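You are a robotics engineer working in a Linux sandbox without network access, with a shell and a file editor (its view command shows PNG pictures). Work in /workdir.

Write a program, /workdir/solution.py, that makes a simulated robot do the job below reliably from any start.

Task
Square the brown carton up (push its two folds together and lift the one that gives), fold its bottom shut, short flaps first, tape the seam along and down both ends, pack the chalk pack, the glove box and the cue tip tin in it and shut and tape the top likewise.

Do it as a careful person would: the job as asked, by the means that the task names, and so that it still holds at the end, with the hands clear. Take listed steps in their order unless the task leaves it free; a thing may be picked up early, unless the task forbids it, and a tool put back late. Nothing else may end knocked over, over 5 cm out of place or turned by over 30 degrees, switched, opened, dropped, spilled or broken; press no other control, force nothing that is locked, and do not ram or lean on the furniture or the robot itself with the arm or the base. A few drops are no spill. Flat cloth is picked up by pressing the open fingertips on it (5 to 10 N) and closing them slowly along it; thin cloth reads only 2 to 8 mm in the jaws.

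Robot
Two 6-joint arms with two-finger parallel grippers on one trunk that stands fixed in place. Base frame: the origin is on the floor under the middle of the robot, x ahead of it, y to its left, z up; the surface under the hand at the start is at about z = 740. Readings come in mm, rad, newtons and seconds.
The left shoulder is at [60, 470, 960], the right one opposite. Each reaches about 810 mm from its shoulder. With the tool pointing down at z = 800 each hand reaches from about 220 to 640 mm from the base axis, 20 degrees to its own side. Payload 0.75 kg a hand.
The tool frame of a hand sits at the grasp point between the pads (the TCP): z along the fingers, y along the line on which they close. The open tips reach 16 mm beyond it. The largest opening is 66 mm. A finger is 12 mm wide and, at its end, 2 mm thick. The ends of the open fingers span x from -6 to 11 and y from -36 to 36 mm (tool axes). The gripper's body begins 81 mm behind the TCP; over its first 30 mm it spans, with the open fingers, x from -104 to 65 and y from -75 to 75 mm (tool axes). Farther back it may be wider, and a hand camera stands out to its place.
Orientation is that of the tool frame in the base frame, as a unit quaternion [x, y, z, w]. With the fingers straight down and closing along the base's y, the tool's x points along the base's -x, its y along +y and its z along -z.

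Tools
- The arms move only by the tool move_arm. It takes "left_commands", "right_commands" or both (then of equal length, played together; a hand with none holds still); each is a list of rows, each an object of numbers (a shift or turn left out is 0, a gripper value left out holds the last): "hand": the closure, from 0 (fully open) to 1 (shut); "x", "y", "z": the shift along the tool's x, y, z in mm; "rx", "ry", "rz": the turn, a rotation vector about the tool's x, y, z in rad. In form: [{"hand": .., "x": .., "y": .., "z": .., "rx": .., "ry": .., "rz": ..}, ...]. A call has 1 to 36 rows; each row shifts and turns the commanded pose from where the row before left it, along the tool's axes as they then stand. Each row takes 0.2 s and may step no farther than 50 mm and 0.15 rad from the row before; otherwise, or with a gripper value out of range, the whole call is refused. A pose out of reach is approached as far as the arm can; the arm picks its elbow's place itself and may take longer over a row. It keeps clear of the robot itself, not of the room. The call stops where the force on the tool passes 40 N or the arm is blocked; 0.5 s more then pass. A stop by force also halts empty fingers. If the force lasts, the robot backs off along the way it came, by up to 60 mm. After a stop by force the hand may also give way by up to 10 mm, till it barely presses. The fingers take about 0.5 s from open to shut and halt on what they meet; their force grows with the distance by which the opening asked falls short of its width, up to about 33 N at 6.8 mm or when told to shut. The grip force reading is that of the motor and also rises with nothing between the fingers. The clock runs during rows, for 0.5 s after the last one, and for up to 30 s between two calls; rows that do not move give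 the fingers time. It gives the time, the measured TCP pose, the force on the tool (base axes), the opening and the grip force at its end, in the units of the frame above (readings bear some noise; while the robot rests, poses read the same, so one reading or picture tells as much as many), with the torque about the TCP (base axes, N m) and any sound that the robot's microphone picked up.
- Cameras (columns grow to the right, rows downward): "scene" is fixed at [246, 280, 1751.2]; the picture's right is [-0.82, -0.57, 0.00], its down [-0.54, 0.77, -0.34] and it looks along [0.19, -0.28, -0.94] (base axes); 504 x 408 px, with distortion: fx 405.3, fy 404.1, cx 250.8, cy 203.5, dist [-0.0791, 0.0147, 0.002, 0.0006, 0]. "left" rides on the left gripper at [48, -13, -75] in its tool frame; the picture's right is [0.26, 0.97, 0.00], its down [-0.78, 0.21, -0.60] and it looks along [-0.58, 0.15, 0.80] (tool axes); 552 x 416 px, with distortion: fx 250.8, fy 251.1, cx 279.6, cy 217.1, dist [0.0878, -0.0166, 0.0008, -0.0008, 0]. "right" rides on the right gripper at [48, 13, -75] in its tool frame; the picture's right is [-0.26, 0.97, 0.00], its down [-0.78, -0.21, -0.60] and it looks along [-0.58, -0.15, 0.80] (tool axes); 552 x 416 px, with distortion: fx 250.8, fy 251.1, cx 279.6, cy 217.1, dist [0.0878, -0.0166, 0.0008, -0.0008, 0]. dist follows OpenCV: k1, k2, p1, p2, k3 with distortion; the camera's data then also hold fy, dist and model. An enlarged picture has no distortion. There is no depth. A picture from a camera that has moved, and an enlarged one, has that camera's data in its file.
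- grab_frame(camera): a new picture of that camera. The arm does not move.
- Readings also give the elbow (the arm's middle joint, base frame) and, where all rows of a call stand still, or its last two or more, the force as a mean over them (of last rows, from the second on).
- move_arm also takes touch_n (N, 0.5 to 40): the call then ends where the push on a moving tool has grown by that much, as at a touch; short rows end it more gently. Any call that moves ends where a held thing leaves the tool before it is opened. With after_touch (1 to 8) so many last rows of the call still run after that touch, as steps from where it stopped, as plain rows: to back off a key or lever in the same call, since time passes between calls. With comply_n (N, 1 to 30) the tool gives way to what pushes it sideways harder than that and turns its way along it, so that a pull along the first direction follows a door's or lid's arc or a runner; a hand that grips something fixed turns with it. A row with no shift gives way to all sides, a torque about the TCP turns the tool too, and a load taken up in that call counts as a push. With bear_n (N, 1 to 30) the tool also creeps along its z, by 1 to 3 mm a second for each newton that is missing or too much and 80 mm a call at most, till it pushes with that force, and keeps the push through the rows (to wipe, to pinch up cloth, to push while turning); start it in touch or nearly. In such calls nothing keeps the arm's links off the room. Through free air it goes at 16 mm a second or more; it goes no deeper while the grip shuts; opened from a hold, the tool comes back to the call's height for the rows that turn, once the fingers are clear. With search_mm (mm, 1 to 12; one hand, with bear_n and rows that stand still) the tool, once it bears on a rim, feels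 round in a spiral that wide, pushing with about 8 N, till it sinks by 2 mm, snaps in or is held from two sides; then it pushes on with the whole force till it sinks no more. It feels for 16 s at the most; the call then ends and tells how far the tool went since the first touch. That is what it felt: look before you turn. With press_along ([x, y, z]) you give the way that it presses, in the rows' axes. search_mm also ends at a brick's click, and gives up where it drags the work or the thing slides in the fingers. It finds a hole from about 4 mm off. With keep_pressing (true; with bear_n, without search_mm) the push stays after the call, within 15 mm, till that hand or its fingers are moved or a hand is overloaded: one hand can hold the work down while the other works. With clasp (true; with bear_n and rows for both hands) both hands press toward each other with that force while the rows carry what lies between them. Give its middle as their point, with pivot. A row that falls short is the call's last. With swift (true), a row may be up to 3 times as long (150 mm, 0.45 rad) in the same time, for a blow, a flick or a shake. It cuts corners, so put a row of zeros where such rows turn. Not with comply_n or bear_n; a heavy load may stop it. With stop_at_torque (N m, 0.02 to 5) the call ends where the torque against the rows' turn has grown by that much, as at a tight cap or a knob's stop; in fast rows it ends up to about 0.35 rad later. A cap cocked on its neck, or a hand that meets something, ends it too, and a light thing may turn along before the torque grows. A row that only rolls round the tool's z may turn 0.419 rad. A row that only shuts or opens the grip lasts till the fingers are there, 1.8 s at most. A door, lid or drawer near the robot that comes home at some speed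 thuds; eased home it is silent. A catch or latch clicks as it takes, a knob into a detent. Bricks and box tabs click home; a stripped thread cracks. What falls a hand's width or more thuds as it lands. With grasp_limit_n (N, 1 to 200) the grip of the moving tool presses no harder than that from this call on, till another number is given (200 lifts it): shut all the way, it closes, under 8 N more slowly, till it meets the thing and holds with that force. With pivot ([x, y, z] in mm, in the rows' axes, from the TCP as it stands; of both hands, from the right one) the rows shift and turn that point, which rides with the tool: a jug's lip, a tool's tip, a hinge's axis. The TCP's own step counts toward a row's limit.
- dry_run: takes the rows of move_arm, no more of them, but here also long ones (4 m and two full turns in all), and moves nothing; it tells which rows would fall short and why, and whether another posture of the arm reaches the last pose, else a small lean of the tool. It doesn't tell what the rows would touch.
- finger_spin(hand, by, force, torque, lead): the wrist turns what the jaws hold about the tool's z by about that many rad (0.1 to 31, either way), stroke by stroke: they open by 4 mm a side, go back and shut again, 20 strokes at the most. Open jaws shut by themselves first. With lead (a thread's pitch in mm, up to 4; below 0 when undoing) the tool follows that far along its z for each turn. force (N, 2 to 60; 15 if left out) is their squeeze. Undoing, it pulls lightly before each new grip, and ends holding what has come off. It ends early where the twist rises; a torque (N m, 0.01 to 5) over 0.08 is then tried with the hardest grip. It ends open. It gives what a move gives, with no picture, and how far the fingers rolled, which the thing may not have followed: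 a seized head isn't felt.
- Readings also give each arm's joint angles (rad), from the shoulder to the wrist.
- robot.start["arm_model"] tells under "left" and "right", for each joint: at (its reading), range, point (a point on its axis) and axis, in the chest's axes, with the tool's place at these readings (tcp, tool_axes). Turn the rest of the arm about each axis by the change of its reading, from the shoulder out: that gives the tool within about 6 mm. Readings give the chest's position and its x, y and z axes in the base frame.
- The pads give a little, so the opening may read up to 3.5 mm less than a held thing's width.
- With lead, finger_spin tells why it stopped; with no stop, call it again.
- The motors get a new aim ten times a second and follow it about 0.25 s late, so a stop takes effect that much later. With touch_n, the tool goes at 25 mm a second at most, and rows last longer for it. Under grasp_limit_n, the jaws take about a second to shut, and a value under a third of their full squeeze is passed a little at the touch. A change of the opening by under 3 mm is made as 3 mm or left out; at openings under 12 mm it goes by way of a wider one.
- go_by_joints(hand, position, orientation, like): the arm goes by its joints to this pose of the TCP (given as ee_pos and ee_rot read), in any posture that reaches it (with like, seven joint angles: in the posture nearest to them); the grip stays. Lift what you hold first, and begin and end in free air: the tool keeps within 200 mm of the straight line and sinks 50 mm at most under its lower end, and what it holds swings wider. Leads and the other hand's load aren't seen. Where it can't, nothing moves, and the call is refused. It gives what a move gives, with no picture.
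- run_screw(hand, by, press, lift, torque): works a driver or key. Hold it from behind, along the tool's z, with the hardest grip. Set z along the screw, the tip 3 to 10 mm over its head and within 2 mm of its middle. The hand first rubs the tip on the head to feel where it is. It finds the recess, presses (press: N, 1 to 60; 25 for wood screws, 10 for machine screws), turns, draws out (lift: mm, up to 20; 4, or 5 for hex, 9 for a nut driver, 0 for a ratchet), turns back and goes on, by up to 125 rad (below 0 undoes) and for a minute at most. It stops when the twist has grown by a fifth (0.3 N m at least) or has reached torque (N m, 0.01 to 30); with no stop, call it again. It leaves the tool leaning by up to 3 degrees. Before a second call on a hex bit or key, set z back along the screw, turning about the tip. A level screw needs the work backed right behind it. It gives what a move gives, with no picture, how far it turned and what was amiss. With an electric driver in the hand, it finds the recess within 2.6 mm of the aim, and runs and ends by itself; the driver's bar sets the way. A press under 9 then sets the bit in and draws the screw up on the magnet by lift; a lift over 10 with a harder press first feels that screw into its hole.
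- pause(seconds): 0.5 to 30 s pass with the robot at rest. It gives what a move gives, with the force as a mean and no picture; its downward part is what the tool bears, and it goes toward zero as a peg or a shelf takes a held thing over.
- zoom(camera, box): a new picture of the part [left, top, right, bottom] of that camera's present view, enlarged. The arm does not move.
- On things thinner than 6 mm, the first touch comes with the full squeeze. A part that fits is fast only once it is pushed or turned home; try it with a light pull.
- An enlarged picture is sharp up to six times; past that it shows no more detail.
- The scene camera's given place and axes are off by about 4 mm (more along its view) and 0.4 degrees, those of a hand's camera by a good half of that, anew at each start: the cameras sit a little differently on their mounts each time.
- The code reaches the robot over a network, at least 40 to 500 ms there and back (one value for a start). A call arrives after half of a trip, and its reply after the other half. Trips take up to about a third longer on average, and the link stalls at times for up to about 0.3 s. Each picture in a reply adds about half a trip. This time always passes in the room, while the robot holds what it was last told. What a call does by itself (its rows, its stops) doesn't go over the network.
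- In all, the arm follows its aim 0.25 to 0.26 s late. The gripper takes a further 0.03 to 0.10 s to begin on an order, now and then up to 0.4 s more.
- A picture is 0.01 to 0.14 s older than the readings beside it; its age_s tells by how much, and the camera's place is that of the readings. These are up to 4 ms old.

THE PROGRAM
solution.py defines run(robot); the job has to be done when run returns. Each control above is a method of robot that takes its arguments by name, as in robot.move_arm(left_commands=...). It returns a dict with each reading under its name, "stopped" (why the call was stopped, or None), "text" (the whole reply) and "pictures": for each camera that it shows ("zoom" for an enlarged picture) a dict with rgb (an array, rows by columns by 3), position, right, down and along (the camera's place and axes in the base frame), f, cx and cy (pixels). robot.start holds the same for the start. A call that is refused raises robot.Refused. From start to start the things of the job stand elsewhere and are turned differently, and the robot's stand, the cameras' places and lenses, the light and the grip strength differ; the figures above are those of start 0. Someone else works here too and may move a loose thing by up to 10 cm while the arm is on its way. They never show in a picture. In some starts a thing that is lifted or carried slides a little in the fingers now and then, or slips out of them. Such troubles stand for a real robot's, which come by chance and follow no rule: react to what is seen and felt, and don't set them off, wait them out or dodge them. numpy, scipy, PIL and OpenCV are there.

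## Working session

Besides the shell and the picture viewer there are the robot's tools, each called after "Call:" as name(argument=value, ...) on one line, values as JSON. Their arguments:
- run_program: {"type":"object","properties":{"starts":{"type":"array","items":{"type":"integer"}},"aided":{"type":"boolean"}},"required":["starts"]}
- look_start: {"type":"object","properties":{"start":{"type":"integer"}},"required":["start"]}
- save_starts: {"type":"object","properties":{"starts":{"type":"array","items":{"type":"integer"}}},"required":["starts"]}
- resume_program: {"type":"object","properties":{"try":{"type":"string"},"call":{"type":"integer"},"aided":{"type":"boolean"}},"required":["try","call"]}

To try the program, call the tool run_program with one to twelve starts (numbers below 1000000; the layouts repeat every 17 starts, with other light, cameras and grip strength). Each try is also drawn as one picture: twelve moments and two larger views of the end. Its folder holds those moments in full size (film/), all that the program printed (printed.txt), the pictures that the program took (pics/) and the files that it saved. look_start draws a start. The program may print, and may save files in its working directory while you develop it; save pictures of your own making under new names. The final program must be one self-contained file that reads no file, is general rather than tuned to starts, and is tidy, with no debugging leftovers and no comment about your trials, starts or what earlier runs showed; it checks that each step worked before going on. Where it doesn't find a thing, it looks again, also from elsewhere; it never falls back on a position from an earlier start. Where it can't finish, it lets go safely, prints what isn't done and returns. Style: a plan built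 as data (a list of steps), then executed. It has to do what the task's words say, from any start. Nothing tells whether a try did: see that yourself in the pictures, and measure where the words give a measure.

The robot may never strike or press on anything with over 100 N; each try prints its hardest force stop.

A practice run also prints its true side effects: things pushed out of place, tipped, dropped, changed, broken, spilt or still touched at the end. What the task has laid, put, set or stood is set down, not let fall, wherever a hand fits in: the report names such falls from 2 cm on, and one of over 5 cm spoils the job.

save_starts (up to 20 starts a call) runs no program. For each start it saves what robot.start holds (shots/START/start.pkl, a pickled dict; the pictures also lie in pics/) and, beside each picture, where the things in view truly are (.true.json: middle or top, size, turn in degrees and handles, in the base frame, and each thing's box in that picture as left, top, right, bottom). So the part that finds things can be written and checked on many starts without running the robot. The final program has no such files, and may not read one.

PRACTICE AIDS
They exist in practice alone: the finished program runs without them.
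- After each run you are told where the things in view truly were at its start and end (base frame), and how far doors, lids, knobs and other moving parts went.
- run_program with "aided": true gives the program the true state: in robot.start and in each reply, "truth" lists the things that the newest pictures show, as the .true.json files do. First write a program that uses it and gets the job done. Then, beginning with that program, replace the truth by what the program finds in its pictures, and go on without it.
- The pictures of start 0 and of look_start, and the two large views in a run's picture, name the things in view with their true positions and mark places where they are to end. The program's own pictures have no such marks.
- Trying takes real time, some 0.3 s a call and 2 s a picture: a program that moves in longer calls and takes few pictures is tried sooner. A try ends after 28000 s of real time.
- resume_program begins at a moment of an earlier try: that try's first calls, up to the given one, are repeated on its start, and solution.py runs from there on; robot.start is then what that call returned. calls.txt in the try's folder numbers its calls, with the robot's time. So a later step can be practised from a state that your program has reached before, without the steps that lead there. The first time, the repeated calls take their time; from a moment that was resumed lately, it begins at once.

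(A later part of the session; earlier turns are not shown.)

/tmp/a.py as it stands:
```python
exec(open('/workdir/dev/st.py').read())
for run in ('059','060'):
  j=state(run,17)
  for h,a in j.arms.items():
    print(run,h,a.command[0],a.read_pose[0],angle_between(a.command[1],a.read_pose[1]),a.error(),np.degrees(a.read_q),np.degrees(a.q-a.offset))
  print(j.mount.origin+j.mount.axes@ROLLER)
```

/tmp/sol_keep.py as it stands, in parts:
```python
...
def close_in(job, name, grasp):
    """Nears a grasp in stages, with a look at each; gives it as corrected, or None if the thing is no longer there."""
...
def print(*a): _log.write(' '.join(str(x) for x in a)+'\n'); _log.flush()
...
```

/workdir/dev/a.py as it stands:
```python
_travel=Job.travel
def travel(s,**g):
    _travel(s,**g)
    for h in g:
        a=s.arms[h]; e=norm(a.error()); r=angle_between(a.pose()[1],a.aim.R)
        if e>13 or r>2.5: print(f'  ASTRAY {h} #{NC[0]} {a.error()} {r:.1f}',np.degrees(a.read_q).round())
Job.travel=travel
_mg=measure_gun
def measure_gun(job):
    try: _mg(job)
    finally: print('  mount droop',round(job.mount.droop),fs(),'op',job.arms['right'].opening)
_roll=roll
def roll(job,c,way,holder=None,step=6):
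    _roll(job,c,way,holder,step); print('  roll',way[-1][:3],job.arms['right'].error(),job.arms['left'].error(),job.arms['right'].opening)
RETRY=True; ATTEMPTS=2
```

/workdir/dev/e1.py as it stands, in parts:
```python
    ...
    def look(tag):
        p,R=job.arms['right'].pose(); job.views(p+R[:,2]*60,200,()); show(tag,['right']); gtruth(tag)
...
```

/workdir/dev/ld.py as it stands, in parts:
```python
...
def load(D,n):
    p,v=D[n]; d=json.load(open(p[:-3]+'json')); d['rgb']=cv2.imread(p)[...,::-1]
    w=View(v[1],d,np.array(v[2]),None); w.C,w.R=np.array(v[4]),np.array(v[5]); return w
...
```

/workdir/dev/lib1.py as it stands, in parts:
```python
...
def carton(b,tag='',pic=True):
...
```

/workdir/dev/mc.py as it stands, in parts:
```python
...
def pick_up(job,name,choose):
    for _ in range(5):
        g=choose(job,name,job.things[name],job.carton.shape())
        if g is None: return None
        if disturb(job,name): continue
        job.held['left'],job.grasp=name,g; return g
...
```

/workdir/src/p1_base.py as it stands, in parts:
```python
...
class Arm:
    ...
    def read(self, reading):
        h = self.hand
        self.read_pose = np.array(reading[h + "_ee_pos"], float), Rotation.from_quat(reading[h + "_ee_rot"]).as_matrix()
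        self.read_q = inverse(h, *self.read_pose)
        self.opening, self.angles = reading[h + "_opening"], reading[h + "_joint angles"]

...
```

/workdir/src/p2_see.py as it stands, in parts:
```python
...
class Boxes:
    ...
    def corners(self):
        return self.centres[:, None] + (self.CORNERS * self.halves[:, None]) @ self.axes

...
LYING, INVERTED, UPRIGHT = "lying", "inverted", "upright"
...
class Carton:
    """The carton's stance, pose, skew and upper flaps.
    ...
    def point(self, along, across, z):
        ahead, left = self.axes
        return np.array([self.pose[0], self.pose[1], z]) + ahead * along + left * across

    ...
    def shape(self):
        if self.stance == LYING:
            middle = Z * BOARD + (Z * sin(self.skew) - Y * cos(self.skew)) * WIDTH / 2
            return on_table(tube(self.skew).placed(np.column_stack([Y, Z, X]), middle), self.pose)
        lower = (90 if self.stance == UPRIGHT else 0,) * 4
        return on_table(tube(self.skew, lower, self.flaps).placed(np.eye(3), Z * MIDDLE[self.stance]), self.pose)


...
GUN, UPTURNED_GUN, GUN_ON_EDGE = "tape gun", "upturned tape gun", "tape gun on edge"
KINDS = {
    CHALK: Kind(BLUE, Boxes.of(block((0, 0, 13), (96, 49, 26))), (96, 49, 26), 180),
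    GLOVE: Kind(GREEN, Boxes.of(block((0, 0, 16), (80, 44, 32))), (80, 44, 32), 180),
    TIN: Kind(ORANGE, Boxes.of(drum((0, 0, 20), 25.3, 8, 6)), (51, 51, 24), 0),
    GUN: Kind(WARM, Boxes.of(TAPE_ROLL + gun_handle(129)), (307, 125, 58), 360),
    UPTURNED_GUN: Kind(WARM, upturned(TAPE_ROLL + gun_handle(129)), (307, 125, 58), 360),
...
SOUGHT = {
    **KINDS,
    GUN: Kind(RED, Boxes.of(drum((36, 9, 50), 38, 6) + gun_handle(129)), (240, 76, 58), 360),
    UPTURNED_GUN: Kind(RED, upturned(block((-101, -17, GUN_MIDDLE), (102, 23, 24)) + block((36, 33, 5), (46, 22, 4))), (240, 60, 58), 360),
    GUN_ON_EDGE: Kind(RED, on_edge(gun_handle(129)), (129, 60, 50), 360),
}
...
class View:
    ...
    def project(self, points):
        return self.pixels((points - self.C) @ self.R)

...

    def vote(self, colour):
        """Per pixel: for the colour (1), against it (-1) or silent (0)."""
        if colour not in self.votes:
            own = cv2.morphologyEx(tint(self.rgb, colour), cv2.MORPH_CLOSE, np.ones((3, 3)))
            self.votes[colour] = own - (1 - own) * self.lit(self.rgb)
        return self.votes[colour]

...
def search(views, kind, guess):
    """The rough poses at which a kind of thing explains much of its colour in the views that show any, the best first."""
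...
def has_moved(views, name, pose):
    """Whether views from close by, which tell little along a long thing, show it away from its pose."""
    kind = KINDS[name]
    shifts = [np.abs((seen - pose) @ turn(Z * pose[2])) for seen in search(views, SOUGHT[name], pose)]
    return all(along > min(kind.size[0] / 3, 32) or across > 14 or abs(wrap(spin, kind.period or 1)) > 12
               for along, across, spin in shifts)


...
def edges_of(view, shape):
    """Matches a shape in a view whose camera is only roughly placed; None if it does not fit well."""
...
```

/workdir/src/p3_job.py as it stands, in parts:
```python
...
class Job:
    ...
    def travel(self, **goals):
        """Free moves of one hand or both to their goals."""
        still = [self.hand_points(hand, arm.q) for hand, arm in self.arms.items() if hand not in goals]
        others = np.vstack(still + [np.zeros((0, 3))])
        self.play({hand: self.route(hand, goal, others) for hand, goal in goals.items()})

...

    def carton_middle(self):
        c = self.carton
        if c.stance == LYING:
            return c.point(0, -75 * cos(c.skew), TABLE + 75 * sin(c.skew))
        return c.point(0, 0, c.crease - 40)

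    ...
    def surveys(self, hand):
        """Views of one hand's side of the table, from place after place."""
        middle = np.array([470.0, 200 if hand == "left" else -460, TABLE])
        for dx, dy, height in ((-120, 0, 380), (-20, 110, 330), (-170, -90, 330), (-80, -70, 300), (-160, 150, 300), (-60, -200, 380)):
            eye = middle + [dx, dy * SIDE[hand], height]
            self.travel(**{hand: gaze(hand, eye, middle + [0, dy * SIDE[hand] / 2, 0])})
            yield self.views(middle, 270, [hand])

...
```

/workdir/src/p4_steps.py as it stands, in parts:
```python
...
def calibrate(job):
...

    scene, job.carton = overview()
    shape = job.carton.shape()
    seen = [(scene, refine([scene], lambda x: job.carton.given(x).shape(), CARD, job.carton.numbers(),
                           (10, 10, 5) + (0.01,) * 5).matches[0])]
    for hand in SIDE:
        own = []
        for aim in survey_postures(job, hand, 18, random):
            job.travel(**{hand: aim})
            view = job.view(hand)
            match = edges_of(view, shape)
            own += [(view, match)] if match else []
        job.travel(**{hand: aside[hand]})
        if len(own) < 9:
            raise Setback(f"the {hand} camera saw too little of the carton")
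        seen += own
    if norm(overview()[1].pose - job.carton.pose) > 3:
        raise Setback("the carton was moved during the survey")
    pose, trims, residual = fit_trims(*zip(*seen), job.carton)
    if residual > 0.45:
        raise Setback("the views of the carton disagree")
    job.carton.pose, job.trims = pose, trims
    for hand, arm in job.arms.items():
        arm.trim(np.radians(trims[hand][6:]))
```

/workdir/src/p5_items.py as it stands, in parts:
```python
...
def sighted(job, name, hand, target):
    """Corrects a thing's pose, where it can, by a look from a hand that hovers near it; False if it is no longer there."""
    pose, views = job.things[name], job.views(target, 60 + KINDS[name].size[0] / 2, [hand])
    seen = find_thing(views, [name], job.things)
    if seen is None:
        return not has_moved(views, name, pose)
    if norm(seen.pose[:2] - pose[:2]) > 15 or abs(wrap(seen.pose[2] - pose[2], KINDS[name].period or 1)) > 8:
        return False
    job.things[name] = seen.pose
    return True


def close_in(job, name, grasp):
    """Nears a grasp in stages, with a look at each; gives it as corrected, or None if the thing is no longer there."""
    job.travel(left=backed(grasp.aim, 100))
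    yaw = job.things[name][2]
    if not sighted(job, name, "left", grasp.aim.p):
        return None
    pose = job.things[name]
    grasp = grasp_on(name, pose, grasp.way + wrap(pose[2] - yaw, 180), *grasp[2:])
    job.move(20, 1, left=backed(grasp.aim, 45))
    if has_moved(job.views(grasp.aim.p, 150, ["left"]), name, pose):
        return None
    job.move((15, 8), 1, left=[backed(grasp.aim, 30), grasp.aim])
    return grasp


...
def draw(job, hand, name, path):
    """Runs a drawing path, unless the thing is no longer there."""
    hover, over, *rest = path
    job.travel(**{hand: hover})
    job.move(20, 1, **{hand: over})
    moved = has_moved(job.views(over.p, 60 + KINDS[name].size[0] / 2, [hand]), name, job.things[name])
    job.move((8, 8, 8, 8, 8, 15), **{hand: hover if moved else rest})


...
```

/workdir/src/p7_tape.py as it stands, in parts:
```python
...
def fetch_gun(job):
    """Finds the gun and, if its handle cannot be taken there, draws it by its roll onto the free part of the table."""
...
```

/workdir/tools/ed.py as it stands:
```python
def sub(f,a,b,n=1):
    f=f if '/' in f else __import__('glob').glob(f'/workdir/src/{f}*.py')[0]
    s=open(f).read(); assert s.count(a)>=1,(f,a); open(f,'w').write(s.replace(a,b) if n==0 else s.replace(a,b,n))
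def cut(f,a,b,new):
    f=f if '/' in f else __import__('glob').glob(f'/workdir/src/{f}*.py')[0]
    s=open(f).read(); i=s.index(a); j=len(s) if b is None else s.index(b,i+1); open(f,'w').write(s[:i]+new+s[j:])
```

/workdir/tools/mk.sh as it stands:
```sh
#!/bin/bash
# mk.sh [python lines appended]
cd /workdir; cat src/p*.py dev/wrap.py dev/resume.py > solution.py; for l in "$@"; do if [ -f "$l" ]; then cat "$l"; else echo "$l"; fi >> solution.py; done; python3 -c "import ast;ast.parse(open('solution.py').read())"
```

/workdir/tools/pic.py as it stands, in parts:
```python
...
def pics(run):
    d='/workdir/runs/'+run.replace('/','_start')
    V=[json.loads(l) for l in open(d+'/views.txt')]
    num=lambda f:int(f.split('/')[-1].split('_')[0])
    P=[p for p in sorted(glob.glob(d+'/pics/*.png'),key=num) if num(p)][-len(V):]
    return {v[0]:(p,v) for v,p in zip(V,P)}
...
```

```bash
cd /workdir; cat src/p7_tape.py
```

```text
# ---------------------------------------------------------------- the tape gun

ROLLER = np.array([142.0, -51, GUN_MIDDLE])
HANDLE_WIDTH = 24
GUN_ROOM = 16
FREE_TABLE = np.array([470.0, -490, TABLE])
PADS = np.array([0, 0, 12.0])
HOISTING = ((60, 160, 8), (-2, 55, 3), (0, 0, 3), (10, 120, 3), (30, 230, 4), (10, 290, 4))
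LAYING_DOWN = ((90, 280, 18), (140, 226, 24), (104, 200, 22), (64, 167, 18), (29, 118, 14), (7, 61, 9), (0, 15, 4), (0, -1, 3),
               (-2, 45, 3), (-7, 130, 3))
RIGHTING = Aim(np.array([480.0, -450, 1010]), frame(leaning(Y, 30), -Y), at=PADS)


@dataclass
class Mount:
    """How the gun sits in the right hand's tool frame."""
    axes: np.ndarray
    origin: np.ndarray

    @property
    def droop(self):
        return np.degrees(np.arctan2(self.axes[2, 0], self.axes[0, 0]))

    def moved(self, droop=0.0, twist=0.0, slide=ZERO):
        """The gun turned between the pads, twisted against them about its roller's axis, and slid."""
        R = turn(-Y * droop) @ turn(self.axes[:, 2] * twist)
        return Mount(R @ self.axes, PADS + R @ (self.origin + self.axes @ slide - PADS))


def mount_gun(job, mount):
    arm = job.arms["right"]
    job.held["right"], job.mount = GUN, mount
    arm.weight, arm.weight_at = 4.0, mount.origin + mount.axes @ [10, -5, GUN_MIDDLE]
    arm.carried = np.array([[154, -51, 4], [154, -51, 53], [36, 63, 4], [36, 63, 53], [90, 9, 4], [90, 9, 53]]) \
        @ mount.axes.T + mount.origin


def holding_gun(job, roller, ahead, lean, twist=0, push=ZERO):
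    """The aim that has the roller there, rolling against `ahead` with the handle leaning that way."""
    down, right, mount = leaning(ahead, lean), cross(ahead, Z), job.mount.moved(twist=twist)
    axes = np.column_stack([down, cross(right, down), right])
    return Aim(roller, axes @ mount.axes.T, push, 1, mount.origin + mount.axes @ ROLLER)


def handle_path(job, pose, stops):
    """Aims over the lying gun's handle, as (forth, up, lean).

    The wrist's stop lies about in line with the gun, so they may be a little askew, best to the side on which it tapes.
    """
    arm, handle = job.arms["right"], turn(Z * pose[2]) @ HANDLE + [pose[0], pose[1], TABLE]

    def path(askew):
        ahead = heading(pose[2] + askew)
        return [Aim(handle + ahead * forth + Z * up, frame(leaning(ahead, lean), ahead), grip=1, at=PADS)
                for forth, up, lean in stops]

    def merit(askew):
        aims = path(askew)
        return min(arm.ease(aims), 3) - abs(askew) / 10 + 2 * (arm.joints_for(aims[0])[5] < 0)

    return path(max(range(-16, 17, 2), key=merit))


def wind_wrist(job, goal):
    """Makes a long turn of the wrist, if the goal needs one, with the gun hanging low over the free table."""
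    rolls = job.arms["right"].q[5], job.arms["right"].joints_for(goal)[5]
    if abs(rolls[1] - rolls[0]) > 2.6:
        q = inverse("right", FREE_TABLE + [65, 0, 275], frame(-Z, Y))
        for roll_angle in rolls:
            job.travel(right=Aim(*forward("right", np.append(q[:5], roll_angle))))


def lies_at(pose, place):
    return norm(pose[:2] - place[:2]) < 35 and abs(wrap(pose[2] - place[2])) < 22


def tip_gun_over(job, pose):
    """Pushes the gun that stands on its roll over onto a side, towards the free part of the table."""
    foot, side = np.array([pose[0], pose[1], TABLE]), heading(pose[2] + 90)
    side = side * np.sign(side @ (FREE_TABLE - foot))
    outwards = unit((foot - shoulder("right")) * [1, 1, 0])
    paths = [[Aim(foot + side * forth + Z * up, frame(leaning(outwards, lean), side * sense), grip=1, at=Z * 16)
              for forth, up in ((-60, 190), (-55, 66), (0, 99), (32, 108), (-10, 190))] for lean in (0, 10, 20) for sense in (1, -1)]
    hover, *push = max(paths, key=lambda path: min(job.arms["right"].ease(path), 8))
    job.travel(right=hover)
    job.move((15, 6, 6, 20), right=push)


def locate_gun(job):
    """Finds the tape gun lying and tells which way up. Where someone else has put it is its home from then on."""
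    for views in job.surveys("right"):
        seen = find_thing(views, [GUN] if job.gun_home is None else [GUN, UPTURNED_GUN, GUN_ON_EDGE], job.things)
        if seen and seen.name == GUN_ON_EDGE:
            job.gun_rest = None
            tip_gun_over(job, seen.pose)
        elif seen:
            if job.gun_home is None or job.gun_rest is not None and seen.name == GUN and not lies_at(seen.pose, job.gun_rest):
                job.gun_home = job.gun_rest = seen.pose
            job.things[seen.name] = seen.pose
            return seen.name
    raise Setback("the tape gun is not to be seen lying on the table")


def fetch_gun(job):
    """Finds the gun and, if its handle cannot be taken there, draws it by its roll onto the free part of the table."""
    for _ in range(4):
        name = locate_gun(job)
        pose, carton = job.things[name], job.carton.shape()
        path = handle_path(job, pose, HOISTING)
        if job.arms["right"].ease(path) > 0 and carton.distance(path[2].tcp + HAND_POINTS @ path[2].R.T) > 5:
            return name
        start = on_table(KINDS[name].shape, pose).centres[0] + Z * 26
        path = drawing_path(job, "right", start, np.append(FREE_TABLE[:2] - [20, 0], start[2]), 12, [carton])
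        if path is None:
            break
        job.gun_rest = None
        draw(job, "right", name, path)
    raise Setback("the tape gun lies out of reach")


def reach_for_gun(job):
    """Brings the open fingers round the gun's handle, looking twice on the way; tells which way up it lies."""
    for _ in range(4):
        name = fetch_gun(job)
        pose = job.things[name]
        job.travel(right=handle_path(job, pose, HOISTING)[0].but(grip=closure_for(55)))
        hover = job.arms["right"].aim
        if sighted(job, name, "right", hover.p):
            job.move(25, 2, right=handle_path(job, pose, HOISTING)[1].but(grip=None))
            if not has_moved(job.views(hover.p, 200, ["right"]), name, pose):
                job.things[name] = pose
                job.move(8, 2, right=handle_path(job, pose, HOISTING)[2].but(-Z * UPTURNED_SAG * (name != GUN), grip=None))
                return name
            job.move(25, right=hover)
    raise Setback("the tape gun does not stay put")


def grasp_gun(job):
    """Takes the lying gun lightly by its handle; tells which way up it lies."""
    name, arm = reach_for_gun(job), job.arms["right"]
    miss = arm.aim.R.T @ arm.error() * [1, 0, 1]
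    job.gun_rest = None
    job.grip("right", 1, 7, grasp_limit_n=16)
    if not holds(job, "right", HANDLE_WIDTH):
        release(job, "right", 55)
        raise Setback("the tape gun's handle is not between the fingers")
    axes = arm.aim.R.T @ frame(Z, arm.aim.R[:, 0])
    mount_gun(job, Mount(axes, PADS - axes @ HANDLE - miss).moved(72))
    return name


def hoist_gun(job, name):
    """Lifts the gun till it has swung into line with the fingers, an upturned one by the far side, and grips it hard."""
    job.move(20, right=handle_path(job, job.things[name], HOISTING)[3:])
    if name == UPTURNED_GUN:
        wind_wrist(job, RIGHTING)
        job.travel(right=RIGHTING)
    job.grip("right", 1, 3, grasp_limit_n=200)


def measure_gun(job):
    """Looks along the gun with the hand's own camera to learn how it has settled in the grip."""
    if not holds(job, "right", HANDLE_WIDTH):
        raise Setback("the tape gun has slipped out of the hand")
    shape, views = Boxes.of(TAPE_ROLL + gun_handle(30)), [job.view("right")]
    p, R = job.arms["right"].pose()

    def build(x):
        mount = job.mount.moved(x[0], x[1], np.array(x[2:]))
        return shape.placed(R @ mount.axes, p + R @ mount.origin)

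    fit = max((refine(views, build, WARM, [droop, 0, 0, 0, 0], (10, 2, 3, 1, 2), (14, 8, 4, 3), 4)
               for droop in range(-15, 16, 5)), key=lambda fit: fit.edges)
    if fit.edges < 25 or fit.share < 0.6:
        raise Setback("the tape gun is not to be seen in the hand")
    mount_gun(job, job.mount.moved(fit.x[0], 0, fit.x[2:]))
    if not 50 < job.mount.droop < 90:
        raise Setback("the tape gun hangs askew in the hand")


def lay_gun_down(job, place, lifted=True):
    """Lays the gun down at a place, or slides it there; lifted, it turns level in the grip once its roller meets the table."""
    hover, *arc, aim, near, clear = handle_path(job, place, LAYING_DOWN)
    if lifted:
        wind_wrist(job, hover)
        job.travel(right=hover)
    job.move(15, right=arc if lifted else arc[-1])
    job.arms["right"].weight = 0.0
    job.move(6, 2, right=aim)
    release(job, "right", 55)
    job.move((10, 25), right=[near.but(grip=None), clear.but(grip=None)])


def gun_room(job, pose):
    """How far the gun, lying there, keeps from where the right hand works on the carton."""
    gun, c = on_table(KINDS[GUN].shape, pose), job.carton
    aim = lifter(c, c.skew).but(-c.axes[1] * 10)
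    at_fold = gun.distance(aim.tcp + HAND_POINTS @ aim.R.T) if c.stance == LYING else np.inf
    return min(at_fold, -330 - gun.corners()[..., 1].max())


def gun_home(job):
    return job.gun_home


def gun_aside(job):
    """The gun's home or, if that is far off or in the way, a place nearer or to the right of it."""
    pivot = shoulder("right") * [1, 1, 0]
    span = job.gun_home - pivot
    span[:2] *= min(1, 525 / norm(span[:2]))
    places = [pivot + turn(-Z * angle) @ span - Z * angle for angle in (0, *range(8, 30, 3))]
    return places[0] if gun_room(job, places[0]) > GUN_ROOM else max(places, key=lambda place: min(gun_room(job, place), 45))


def put_gun(job, choose):
    """Sees to it that the gun lies at the chosen place, the right way up."""
    arm = job.arms["right"]
    for _ in range(4):
        if "right" in job.held and holds(job, "right", HANDLE_WIDTH):
            lay_gun_down(job, choose(job))
        elif "right" in job.held:
            release(job, "right", 55)
        if locate_gun(job) == GUN and lies_at(job.things[GUN], choose(job)):
            job.gun_rest = job.things[GUN]
            return
        name, place = grasp_gun(job), choose(job)
        there = handle_path(job, place, LAYING_DOWN)[-4]
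        if name == GUN and norm(there.p - arm.aim.p) < 200 and angle_between(there.R, arm.aim.R) < 35 and arm.ease([arm.aim, there]) > 0:
            lay_gun_down(job, place, lifted=False)
        else:
            hoist_gun(job, name)
    raise Setback("the tape gun does not come to its place")


def recover_gun(job):
    """Lays the gun down if it is in the hand, and fetches it if it has strayed."""
    if job.gun_home is not None and job.gun_rest is None:
        put_gun(job, gun_aside)


# ---------------------------------------------------------------- taping

# The roller's way: along the seam, over the shut flaps, the handle's lean, its twist in the grip, the push along and down.
# A firm push twists the handle by six degrees, till its tail lies against a finger.
BESIDE_THE_CARTON = ((80, 0, 10, 0, 0, 0),)
DOWN_THE_FAR_END = ((146, 15, 30, 0, 0, 0), (142, -15, 22, 0, 0, 0), (134, -40, 15, 0, 0, 0))
STICKING_ON = ((126, -40, 17, 6, -6, 0),)
UP_THE_FAR_END = ((126, -20, 23, 6, -6, 0), (126, -4, 29, 6, -6, 0))
OVER_THE_FAR_EDGE = ((125, 11, 32, 6, -5, 0), (118, 20, 34, 6, -2, 0), (104, 18, 36, 6, -1, 2), (92, 12, 38, 6, -1, 11),
                     (65, 12, 38, 6, -1, 11))
ALONG_THE_SEAM = ((-70, 12, 44, 6, -1, 11),)
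ROUND_THE_NEAR_EDGE = ((-105, 12, 46, 6, -1, 11), (-112, 12, 47, 0, 0, 3), (-124, 10, 50, -1, 0, 1), (-133, 2, 53, -1, 0, 0),
                       (-135, -9, 56, -1, 0, 0), (-133, -14, 56, 0, 0, 0))
DOWN_THE_NEAR_END = ((-126, -31, 55, -6, 6, 0), (-126, -44, 55, -6, 6, 0))
CUTTING = ((-126, -44, 42, -6, 6, 0), (-126, -44, 33, -6, 6, 0))
CLEAR_OF_THE_END = ((-145, -42, 34, -1, 0, 0), (-150, -20, 36, -1, 0, 0), (-155, 30, 40, -1, 0, 0))
PULLING_OFF = ((-195, 50, 55, 0, 0, 0),)
PAST_THE_CORNER = ((-155, 30, 20, 0, 0, 0),)

# The cameras' places along, across and over the taped carton, and the points of its middle line that they look at.
INSPECTIONS = ({"left": (-215, 160, 150, -60), "right": (235, -135, 130, 215)},
               {"left": (245, 220, 70, 230), "right": (-215, -70, 210, -60)},
               {"left": (-235, 120, 190, -60), "right": (245, -120, 150, 230)})


def roller_aims(job, c, way, across=0):
    ahead = c.axes[0]
    return [holding_gun(job, c.point(along, across, c.crease + BOARD / 2 + height), ahead, lean, twist, ahead * forth - Z * down)
            for along, height, lean, twist, forth, down in way]


def straddle(c, height, down=0.0, against=0.0):
    """The open left fingers, one on each long flap; they take up the roller's push, which would tip the carton."""
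    way = heading(c.pose[2] - 27)
    return Aim(c.point(-32, 0, c.crease + BOARD / 2 + height), frame(leaning(way, 45), way),
               -0.9 * against * c.axes[0] - Z * down, 0, np.array([-5, 0, 16.0]))


def steadier(c, height, down=0.0, against=0.0):
    """The shut left fingers, on the seam behind the gun."""
    way = heading(c.pose[2] - 85)
    return Aim(c.point(50, 0, c.crease + BOARD / 2 + height), frame(leaning(way, 45), -way),
               -0.5 * against * c.axes[0] - Z * down, 1, np.array([5, 0, 16.0]))


def roll(job, c, way, holder=None, step=6):
    """Runs the roller along a way while the left hand holds the carton against it."""
    aims = roller_aims(job, c, way)
    left = {"left": [holder(c, 0, 19, aim.push @ c.axes[0]) for aim in aims]} if holder else {}
    job.move(step, right=aims, **left)


def lay_tape(job):
    """Shuts the long flaps with the left hand and runs the gun up the far end, along the seam and down the near end."""
    job.carton = facing(job.carton, X)
    wind_wrist(job, roller_aims(job, job.carton, BESIDE_THE_CARTON, -240)[0])
    c = job.approach_carton(lambda c: {"left": straddle(c, 85), "right": roller_aims(job, c, BESIDE_THE_CARTON, -240)[0]})
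    measure_gun(job)
    ahead, left = c.axes
    job.move((15, 7), left=[straddle(c, 50), straddle(c, 20, 9), straddle(c, 0, 18)])
    if job.arms["left"].error()[2] > 8:
        raise Setback("the long flaps do not shut")
    job.move(30, right=roller_aims(job, c, DOWN_THE_FAR_END, -120)[0])
    roll(job, c, DOWN_THE_FAR_END, straddle, (25, 15, 10))
    job.sounds = ""
    roll(job, c, STICKING_ON + UP_THE_FAR_END + OVER_THE_FAR_EDGE, straddle)
    if "rip" not in job.sounds:
        raise Setback("the tape has not taken hold of the far end")
    job.move((8, 10, 20, 30), left=[straddle(c, 0), straddle(c, 18), straddle(c, 50).but(left * 90),
                                    steadier(c, 90).but(left * 110 - ahead * 30)])
    roll(job, c, ALONG_THE_SEAM, step=8)
    job.move((30, 20, 6), left=[steadier(c, 70).but(left * 70), steadier(c, 15), steadier(c, 0), steadier(c, 0, 19)])
    roll(job, c, ROUND_THE_NEAR_EDGE + DOWN_THE_NEAR_END, steadier)
    roll(job, c, CUTTING, steadier)
    roll(job, c, CLEAR_OF_THE_END, steadier, (6, 12, 20))
    if "snap" not in job.sounds:
        roll(job, c, PULLING_OFF, steadier, 15)
    job.move(30, right=roller_aims(job, c, PAST_THE_CORNER, -140) + roller_aims(job, c, BESIDE_THE_CARTON, -240))
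    job.move((8, 25), left=[steadier(c, 0), steadier(c, 90).but(left * 60)])
    job.carton = replace(c, flaps=(90, 90, 90, 90), taped=True)


def taped_share(view, spots, left, normal):
    """The share of spots on a face's middle line that look more orange, on both sides of it, than the card beside them."""
    if unit(view.C - spots.mean(0)) @ normal < 0.25:
        return 0.0
    rgb = view.sample(view.project(spots[:, None] + np.array([-60, -50, 50, 60, -5, 5])[:, None] * left))
    orange = np.log(rgb[..., 0] / rgb[..., 2])
    return np.mean(orange[:, 4:].min(1) > np.median(orange[:, :4]) + 0.2)


def tape_spots(c):
    """Where the tape should show on the seam and on both ends, and the way that each of these faces."""
    parts = {"seam": (np.array([c.point(along, 0, c.crease + BOARD / 2) for along in range(-95, 96, 10)]), Z)}
    for name, s in (("near end", -1), ("far end", 1)):
        parts[name] = np.array([c.point(s * (LENGTH / 2 + BOARD), 0, c.crease - depth) for depth in range(10, 35, 4)]), s * c.axes[0]
    return parts


def shows_taped_seam(job, c):
    spots, normal = tape_spots(c)["seam"]
    return any(taped_share(view, spots, c.axes[1], normal) > 0.85 for view in job.views(spots.mean(0), 200, SIDE))


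def untaped_parts(job):
    """Looks at the seam and at both ends; names those where the tape does not lie."""
    job.carton = c = facing(job.locate_carton(), X)
    parts, left = tape_spots(c), c.axes[1]
    for look in INSPECTIONS:
        job.travel(**{hand: gaze(hand, c.point(along, across, c.crease + rise), c.point(target, 0, c.crease - 30))
                      for hand, (along, across, rise, target) in look.items()})
        views = job.views(job.carton_middle(), 200, SIDE)
        parts = {name: (spots, normal) for name, (spots, normal) in parts.items()
                 if max(taped_share(view, spots, left, normal) for view in views) < 0.85}
        if not parts:
            break
    return list(parts)


def tape_seam(job):
    carry(job, TAPING_POSE[job.carton.stance], 18)
    if "right" not in job.held:
        hoist_gun(job, grasp_gun(job))
    lay_tape(job)


def inspect_tape(job):
    """Lays another strip over the first if that does not cover the seam and both ends."""
    if untaped_parts(job):
        tape_seam(job)
        put_gun(job, gun_aside)
        missing = untaped_parts(job)
        if missing:
            raise Setback("no tape on the " + " and the ".join(missing))
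```

```bash
cd /workdir; cat src/p8_pack.py src/p9_plan.py
```

```text
# ---------------------------------------------------------------- packing

def stowing(c, grasp, along, rise, roll=0):
    """The aim that holds a thing across the carton, that far along it and that high over its floor."""
    left = c.axes[1]
    return Aim(c.point(along, -36, grasp.aim.p[2] + FLOOR + rise + 25 * sin(roll)),
               turn(-left * roll) @ frame(leaning(-left, grasp.tilt), left))


def backstop(c, gap, push=0.0):
    """The shut right fingers at the near wall, which keep the carton from sliding."""
    ahead = c.axes[0]
    return Aim(c.point(-LENGTH / 2 - BOARD - gap, -19, c.crease - 16), frame(leaning(ahead, 45), -ahead), ahead * push, 1,
               np.array([-6, 0, 16.0]))


def seen_inside(job, names):
    """Which of the things show on the carton's floor from above."""
    c, found = job.carton, set()
    for along, across in ((-15, 60), (-60, 30), (30, 60)):
        job.travel(left=gaze("left", c.point(along, across, c.crease + 190), c.point(0, 0, TABLE)))
        view = job.view("left")
        for name in names:
            kind = KINDS[name]
            spots = view.blobs(kind.colour, TABLE + FLOOR + kind.size[2], 0.25 * kind.size[1] ** 2)
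            if any((np.abs(c.local(p)) < [LENGTH / 2 - 8, WIDTH / 2 - 8]).all() for p in spots):
                found.add(name)
        if found == set(names):
            break
    return found


def pack(job, name, entry, place, roll):
    """Lowers a thing in at one spot along the carton, slides it to its place, nudging others aside, and sets it down."""
    swing(job, PACKING_POSE, 25)
    job.carton = facing(job.carton, X)
    if name in job.offered and seen_inside(job, [name]):
        job.packed.append(name)
        return
    make_ready(job, [name])
    grasp = pick_up(job, name, packing_grasp)
    if grasp is None:
        raise Setback(f"the {name} cannot be grasped where it lies")
    job.offered.add(name)
    c = job.approach_carton(lambda c: {"left": stowing(c, grasp, 0, 190)})
    if place < entry:
        job.travel(right=backed(backstop(c, 20), 50))
        job.move((20, 6), right=[backstop(c, 20), backstop(c, 1)])
    if not holds(job, "left", KINDS[name].size[1]):
        raise Setback(f"the {name} has slipped out of the hand")
    try:
        job.move((20, 10, 8), left=[stowing(c, grasp, 0, 65), stowing(c, grasp, entry, 40, roll), stowing(c, grasp, entry, 5, roll)])
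        if job.arms["left"].error()[2] > 14:
            raise Setback(f"the {name} does not get down to the floor")
        if place < entry:
            job.move(5, left=stowing(c, grasp, place, 5).but(push=-c.axes[0] * 2), right=backstop(c, 1, 1.5))
        job.move(3, 1, left=stowing(c, grasp, place, -3, roll))
        release(job, "left", KINDS[name].size[1] + 8)
    finally:
        job.move((8, 12, 25), left=[stowing(c, grasp, place, 40, roll), stowing(c, grasp, 0, 70), stowing(c, grasp, 0, 190)])
    if place < entry:
        job.move(20, right=[backstop(c, 20), backed(backstop(c, 20), 50)])
    missing = set(job.packed + [name]) - seen_inside(job, job.packed + [name])
    if missing:
        raise Setback("not to be seen in the carton: " + ", ".join(missing))
    job.packed.append(name)


# ---------------------------------------------------------------- the plan

Step = namedtuple("Step", "title action arguments")

PLAN = [Step(title, action, arguments) for title, action, *arguments in (
    ("learn how the arms and cameras are misread", calibrate),
    ("clear the work area", clear_work_area),
    ("square the carton up", square),
    ("stand it bottom up", tumble, onto_its_top, Carton(INVERTED, FOLDING_POSE)),
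    ("fold the bottom's short flaps", fold_short_flaps, 155),
    ("fold the bottom's long flaps", fold_long_flaps),
    ("tape the bottom", tape_seam),
    ("lay the tape gun down", put_gun, gun_aside),
    ("check the bottom's tape", inspect_tape),
    ("stand it on its bottom", tumble, onto_its_bottom, Carton(UPRIGHT, PACKING_POSE)),
    ("spread the top's long flaps", spread_long_flaps),
    ("pack the chalk pack", pack, CHALK, -30, -30, 0),
    ("pack the glove box", pack, GLOVE, 30, -29, 0),
    ("pack the cue tip tin", pack, TIN, 42, 42, 11),
    ("fold the top's short flaps", fold_short_flaps, 148),
    ("fold the top's long flaps", fold_long_flaps),
    ("tape the top", tape_seam),
    ("lay the tape gun down", put_gun, gun_aside),
    ("check the top's tape", inspect_tape),
    ("have the tape gun back in its place", put_gun, gun_home),
    ("take the hands clear", Job.look_out),
)]
ATTEMPTS = 4


def succeeds(job, title, action, *arguments):
    try:
        action(job, *arguments)
        return True
    except (Setback, job.robot.Refused, ValueError) as trouble:
        print(f"Setback while trying to {title}: {trouble}")
        return False


def let_go(job):
    """Backs the hands out and lays down whatever they still hold."""
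    for title, action in (("back out", Job.withdraw), ("set a thing down", set_down), ("lay the tape gun down", recover_gun)):
        any(succeeds(job, title, action) for _ in range(2))


def carry_out(job, step):
    for _ in range(ATTEMPTS):
        if succeeds(job, step.title, step.action, *step.arguments):
            return True
        let_go(job)
    return False


def run(robot):
    job = Job(robot)
    for i, step in enumerate(PLAN):
        if not carry_out(job, step):
            succeeds(job, PLAN[-1].title, PLAN[-1].action)
            print("Not done: " + "; ".join(later.title for later in PLAN[i:]))
            return
    print("The carton is packed and taped.")
```

```bash
cd /workdir; cat tools/ed.py; cat dev/ld.py; cat dev/draw.py; cat dev/t40.py; ls; ls runs 2>/dev/null | tail -5
```

```text
def sub(f,a,b,n=1):
    f=f if '/' in f else __import__('glob').glob(f'/workdir/src/{f}*.py')[0]
    s=open(f).read(); assert s.count(a)>=1,(f,a); open(f,'w').write(s.replace(a,b) if n==0 else s.replace(a,b,n))
def cut(f,a,b,new):
    f=f if '/' in f else __import__('glob').glob(f'/workdir/src/{f}*.py')[0]
    s=open(f).read(); i=s.index(a); j=len(s) if b is None else s.index(b,i+1); open(f,'w').write(s[:i]+new+s[j:])
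exec(open('/workdir/dev/t40.py').read().split("if __name__")[0])
import sys,json,re,glob
sys.path.insert(0,'/workdir/tools'); from pic import pics
np.set_printoptions(precision=1)
def load(D,n):
    p,v=D[n]; d=json.load(open(p[:-3]+'json')); d['rgb']=cv2.imread(p)[...,::-1]
    w=View(v[1],d,np.array(v[2]),None); w.C,w.R=np.array(v[4]),np.array(v[5]); return w
def looks(run,name):
    D=pics(run)
    for l in open('/workdir/runs/'+run.replace('/','_start')+'/log.txt'):
        m=re.match(r'\s*%s #(\d+) (None|\[[^\]]*\]).*err (None \[[^\]]*\]|None|\[[^\]]*\])'%name,l)
        if m:
            n=int(m[1]); f=lambda s:np.array(s.strip('[]').replace(',',' ').split(),float)
            x=None if m[2]=='None' else f(m[2]); t=x-f(m[3]) if x is not None and m[3][0]=='[' else f(m[3][5:]) if len(m[3])>5 else None
            yield n,[load(D,k) for k in (n-1,n) if k in D],x,t
_dn=draw
def draw(job,hand,name,path):
    _dn(job,hand,name,path); print('  DRAW',name,job.things[name],path[2].p,path[-2].p); show('d',[hand])
exec(''.join(open(f).read() for f in sorted(__import__('glob').glob('/workdir/src/p*.py'))))
np.set_printoptions(precision=0,suppress=True,linewidth=200)
import itertools,pickle
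class R0: start=pickle.load(open('/workdir/shots/0/start.pkl','rb'))
def mk(droop):
    j=Job(R0); axes=np.diag([1.,-1,-1]); j.mount=Mount(axes,PADS-axes@HANDLE).moved(droop); return j
WAY=DOWN_THE_FAR_END+STICKING_ON+UP_THE_FAR_END+OVER_THE_FAR_EDGE+ALONG_THE_SEAM+ROUND_THE_NEAR_EDGE+DOWN_THE_NEAR_END+CUTTING+CLEAR_OF_THE_END
def rng(hand,aims):
    q=np.degrees([inverse(hand,a.tcp,a.R) for a in aims]); return q.min(0),q.max(0),min(joint_margin(np.radians(x)) for x in q)
def lefts(c): return [straddle(c,85),straddle(c,0),straddle(c,50).but(c.axes[1]*90),steadier(c,70).but(c.axes[1]*70),steadier(c,15),steadier(c,0)]
def lf(c): return [long_flap_tips(c,a,60,o) for a,o in ((-35,50),(-5,50),(-35,0),(0,0),(50,0),(92,0))]
if __name__=='__main__':
  j=mk(80)
  for pose in ((423,-438,-12),(434,-463,5),(483,-450,1),(450,-455,19),(449,-411,-9),(548,-497,-10),(582,-480,0),(582,-470,12),(423,-470,0),(423,-411,20),(423,-510,-20),(582,-510,-20)):
    for S in (HOISTING,LAYING_DOWN):
      a=handle_path(j,np.array(pose,float),S); r=rng('right',a); print(pose,round(np.degrees(np.arctan2(a[0].R[1,0],a[0].R[0,0]))-pose[2]),round(j.arms['right'].ease(a),1),r[0][2],r[0][4],end=' | ')
    print()
  for D in ((63,82),):
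    J=[mk(d) for d in D]
    for st in (INVERTED,UPRIGHT):
      R=[]
      for pose in itertools.product((325,340,355,370,385),(-140,-125,-110,-95,-80),(-5,0,5,10,15)):
        if st==UPRIGHT and pose[0]<360: continue
        c=Carton(st,np.array(pose,float))
        r=rng('right',[a for j in J for a in roller_aims(j,c,WAY)]); l=rng('left',lefts(c)); f=min(rng(h,[x[h] for x in lf(c)])[2] for h in SIDE)
        R.append((min(r[2],l[2],f),pose,round(r[2]),round(l[2]),round(f),r[0],r[1],l[0][2]))
      for x in sorted(R,key=lambda x:-x[0])[:7]: print(D,st,*x[1:])
dev
pics
runs
shots
solution.py
src
src_ctx11
src_ctx12
start0
tools
092_start67
093_start0
094_start0
094_start1
094_start2
```

```bash
cd /workdir; ls -d runs/09[2-9]*; tail -c 1500 runs/094_start1/log.txt; echo; grep -n "gun\|Setback" runs/092_start55/log.txt | head -40
```

```text
runs/092_start52
runs/092_start54
runs/092_start55
runs/092_start57
runs/092_start58
runs/092_start61
runs/092_start62
runs/092_start63
runs/092_start65
runs/092_start67
runs/093_start0
runs/094_start0
runs/094_start1
runs/094_start2

17:  tape gun #121 [ 479.7 -452.5    1.7] m2588 err [-3.3 -2.5  0.7] 
38:  tape gun #204 [ 479.9 -451.6    1.9] m1782 err [-3.1 -1.6  0.9] 
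39:  tape gun #207 [ 479.1 -452.     2.2] m863 err [-3.9 -2.   1.2] 
40:  tape gun #214 [ 479.6 -451.8    2. ] m1667 err [-3.4 -1.8  1. ] 
41:  tape gun #217 [ 479.3 -452.3    2.2] m890 err [-3.7 -2.3  1.2] 
42:  tape gun #224 [ 479.5 -451.6    1.9] m1783 err [-3.5 -1.6  0.9] 
43:  tape gun #227 [ 479.  -452.4    2.2] m878 err [-4.  -2.4  1.2] 
44:  tape gun #234 [ 479.6 -451.6    1.9] m1854 err [-3.4 -1.6  0.9] 
45:  tape gun #237 [ 479.2 -452.5    2.2] m888 err [-3.8 -2.5  1.2] 
46:Setback while trying to tape the bottom: the tape gun does not stay put
48:  tape gun #249 [ 479.9 -451.9    1.9] m1729 err [-3.1 -1.9  0.9] 
49:  tape gun #252 [ 479.2 -452.2    2.2] m875 err [-3.8 -2.2  1.2] 
50:  tape gun #259 [ 479.7 -451.6    1.9] m1812 err [-3.3 -1.6  0.9] 
51:  tape gun #262 [ 479.3 -452.2    2.2] m877 err [-3.7 -2.2  1.2] 
52:  tape gun #269 [ 479.6 -451.7    1.9] m1806 err [-3.4 -1.7  0.9] 
53:  tape gun #272 [ 479.  -452.2    2.2] m863 err [-4.  -2.2  1.2] 
54:  tape gun #279 [ 480.  -451.7    1.9] m1748 err [-3.  -1.7  0.9] 
55:  tape gun #282 [ 479.3 -452.4    2.2] m885 err [-3.7 -2.4  1.2] 
56:Setback while trying to tape the bottom: the tape gun does not stay put
58:  tape gun #294 [ 479.8 -451.9    2. ] m1748 err [-3.2 -1.9  1. ] 
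59:  tape gun #297 [ 479.2 -452.2    2.2] m869 err [-3.8 -2.2  1.2] 
60:  tape gun #304 [ 479.7 -451.7    1.9] m1765 err [-3.3 -1.7  0.9] 
61:  tape gun #307 [ 479.2 -452.5    2.2] m897 err [-3.8 -2.5  1.2] 
62:  tape gun #314 [ 479.9 -451.6    1.9] m1706 err [-3.1 -1.6  0.9] 
63:  tape gun #317 [ 479.1 -452.1    2.2] m892 err [-3.9 -2.1  1.2] 
64:  tape gun #324 [ 479.6 -451.7    1.8] m1717 err [-3.4 -1.7  0.8] 
65:  tape gun #327 [ 479.2 -452.2    2.2] m857 err [-3.8 -2.2  1.2] 
66:Setback while trying to tape the bottom: the tape gun does not stay put
```

```bash
cd /workdir; cp -r src src_ctx15; cat > /tmp/e.py <<'EOF'
exec(open('/workdir/tools/ed.py').read())
sub('p2','''    def vote(self, colour):''','''    def blank(self, shape):
        """Darkens a shape's outline, so that it says nothing about what it may hide."""
        for box in self.project(shape.corners()).astype(np.int32):
            hull = cv2.convexHull(box)
            cv2.fillConvexPoly(self.rgb, hull, (0.01,) * 3)
            cv2.polylines(self.rgb, [hull], True, (0.01,) * 3, 7)

    def vote(self, colour):''')
sub('p3','''    def carton_middle(self):''','''    def views_past_carton(self, target, radius, hand):
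        """Views of a loose thing, which the carton may hide in part from the scene camera."""
        views = self.views(target, radius, [hand])
        for view in views[:-1]:
            view.blank(self.carton.shape())
        return views

    def carton_middle(self):''')
sub('p3','yield self.views(middle, 270, [hand])','yield self.views_past_carton(middle, 270, hand)')
sub('p5','job.views(target, 60 + KINDS[name].size[0] / 2, [hand])','job.views_past_carton(target, 60 + KINDS[name].size[0] / 2, hand)')
sub('p5','job.views(over.p, 60 + KINDS[name].size[0] / 2, [hand])','job.views_past_carton(over.p, 60 + KINDS[name].size[0] / 2, hand)')
sub('p5','''def close_in(job, name, grasp):''','''def close_in(job, name, grasp, wary):''')
sub('p5','''    if has_moved(job.views(grasp.aim.p, 150, ["left"]), name, pose):''','''    if wary and has_moved(job.views_past_carton(grasp.aim.p, 150, "left"), name, pose):''')
sub('p5','''    for _ in range(5):
        grasp = choose(''','''    for attempt in range(5):
        grasp = choose(''')
sub('p5','close_in(job, name, grasp)\n        if grasp:','close_in(job, name, grasp, wary=attempt < 3)\n        if grasp:')
sub('p7','''    for _ in range(4):
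        name = fetch_gun(job)''','''    for attempt in range(4):
        name = fetch_gun(job)''')
sub('p7','''if not has_moved(job.views(hover.p, 200, ["right"]), name, pose):''','''if attempt > 1 or not has_moved(job.views_past_carton(hover.p, 200, "right"), name, pose):''')
cut('p7',"# The cameras' places along","def roller_aims",'''# The cameras' places along, across and over the taped carton, and the points that they look at, along it and over it.
INSPECTIONS = ({"left": (-215, 160, 150, -80, -30), "right": (240, -150, 110, 160, 0)},
               {"left": (-235, 120, 190, -60, -30), "right": (240, -190, 50, 100, 0)},
               {"left": (-215, 160, 150, -60, -30), "right": (215, -150, 110, 160, 0)})


''')
sub('p7','''c.point(target, 0, c.crease - 30))
                      for hand, (along, across, rise, target) in look.items()})''','''c.point(target, 0, c.crease + height))
                      for hand, (along, across, rise, target, height) in look.items()})''')
sub('p4','if residual > 0.45:','if residual > 0.7:')
sub('p4','''            job.travel(**{hand: aim})
            view = job.view(hand)
            match = edges_of(view, shape)
            own += [(view, match)] if match else []
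''','''            with suppress(Setback):
                job.travel(**{hand: aim})
                view = job.view(hand)
                match = edges_of(view, shape)
                own += [(view, match)] if match else []
''')
EOF
python3 /tmp/e.py; cat > /tmp/t.py <<'EOF'
exec(open('/workdir/dev/ld.py').read())
D=pics('092/55')
for n in (209,210,219,220): print(n, D.get(n) and D[n][1][1])
EOF
python3 /tmp/t.py; grep -n "carton #" runs/092_start55/log.txt | sed -n 8,16p | cut -c1-150
```

```text
209 scene
210 right
219 scene
220 right
25:  carton #157 [414.1 -26.8  89.3  90.1   0.3   0.3  -0.3  -1.6] n323 s0.98 d1.1  err [-3.6  2.5  0.3]  bW=90 lW=90 rW=90
27:  carton #160 [414.1 -26.7  89.3  90.   -0.1   0.4  -0.3  -1.7] n312 s0.97 d1.1  err [-3.6  2.7  0.3]  bW=90 lW=90 rW=90
28:  carton #164 [413.2 -28.1  89.7  90.3  -1.1   0.    3.   -2.6] n114 s0.94 d0.7  err [-4.6  1.2  0.7]  bW=90 lW=90 rW=90
29:  carton #171 [411.4 -25.6  89.1  90.    1.5  87.   -1.6  87. ] n336 s0.95 d1.2  err [-1.4 -0.2  0.1]  lB=89 rB=89 bW=90 lW=90 rW=90
31:  carton #174 [411.8 -25.3  89.1  89.9   1.8  87.   -1.9  84. ] n332 s0.94 d1.2  err [-0.9  0.   0.1]  lB=89 rB=89 bW=90 lW=90 rW=90
32:  carton #178 [412.2 -26.2  88.8  90.    3.1  87.   -0.9  84. ] n220 s0.92 d0.9  err [-0.6 -0.9 -0.2]  lB=89 rB=89 ft=2 bW=90 lW=90 rW=90
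33:  carton #187 [ 365.6 -128.3  178.7   92.     0.6   87.1   -1.4   87. ] n284 s0.98 d1.1  err [-1.1 -2.   0.7]  fB=-1 lB=89 rB=89 ft=1 bW=92 lW=88 r
34:  carton #191 [ 364.2 -126.9   -1.5   91.8   -2.8   87.    -0.5   87. ] n84 s0.92 d0.8  err [-2.5 -0.6  0.5]  fB=-1 lB=89 rB=89 ft=1 bW=92 lW=88 rW
35:  carton #198 [ 365.5 -126.4   -0.9   92.1   53.3   88.    52.1   88. ] n230 s0.96 d1.3  err [ 0.2 -1.2  0.1]  bB=53 fB=53 lB=89 rB=89 bW=92 lW=88 
```

```bash
cd /workdir; cat > /tmp/t.py <<'EOF'
exec(open('/workdir/dev/ld.py').read())
D=pics('092/55')
c=Carton(INVERTED,np.array([365.5,-126.4,-0.9]),92,(53,88,52,88))
pose=np.array([479.6,-451.7,1.9])
for n in (210,220,230):
    v=[load(D,n-1),load(D,n)]
    print(has_moved(v,GUN,pose),search(v,SOUGHT[GUN],pose))
    v=[load(D,n-1),load(D,n)]; v[0].blank(c.shape())
    print(has_moved(v,GUN,pose),search(v,SOUGHT[GUN],pose))
cv2.imwrite('/tmp/m.png',np.hstack([cv2.resize((x.rgb[...,::-1]*135).clip(0,255).astype(np.uint8),(520,416)) for x in v]))
EOF
python3 /tmp/t.py; tools/mk.sh dev/a.py dev/draw.py "ATTEMPTS=3"
```

```text
True [array([ 452.3, -473.4,  -16. ])]
False [array([ 480.8, -452.9,    1.9])]
True [array([ 451.7, -473.2,  -15. ])]
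False [array([ 479.6, -452.9,    1.9])]
True [array([ 449.5, -474.6,  -15. ])]
False [array([ 480.8, -452.9,    1.9])]
```

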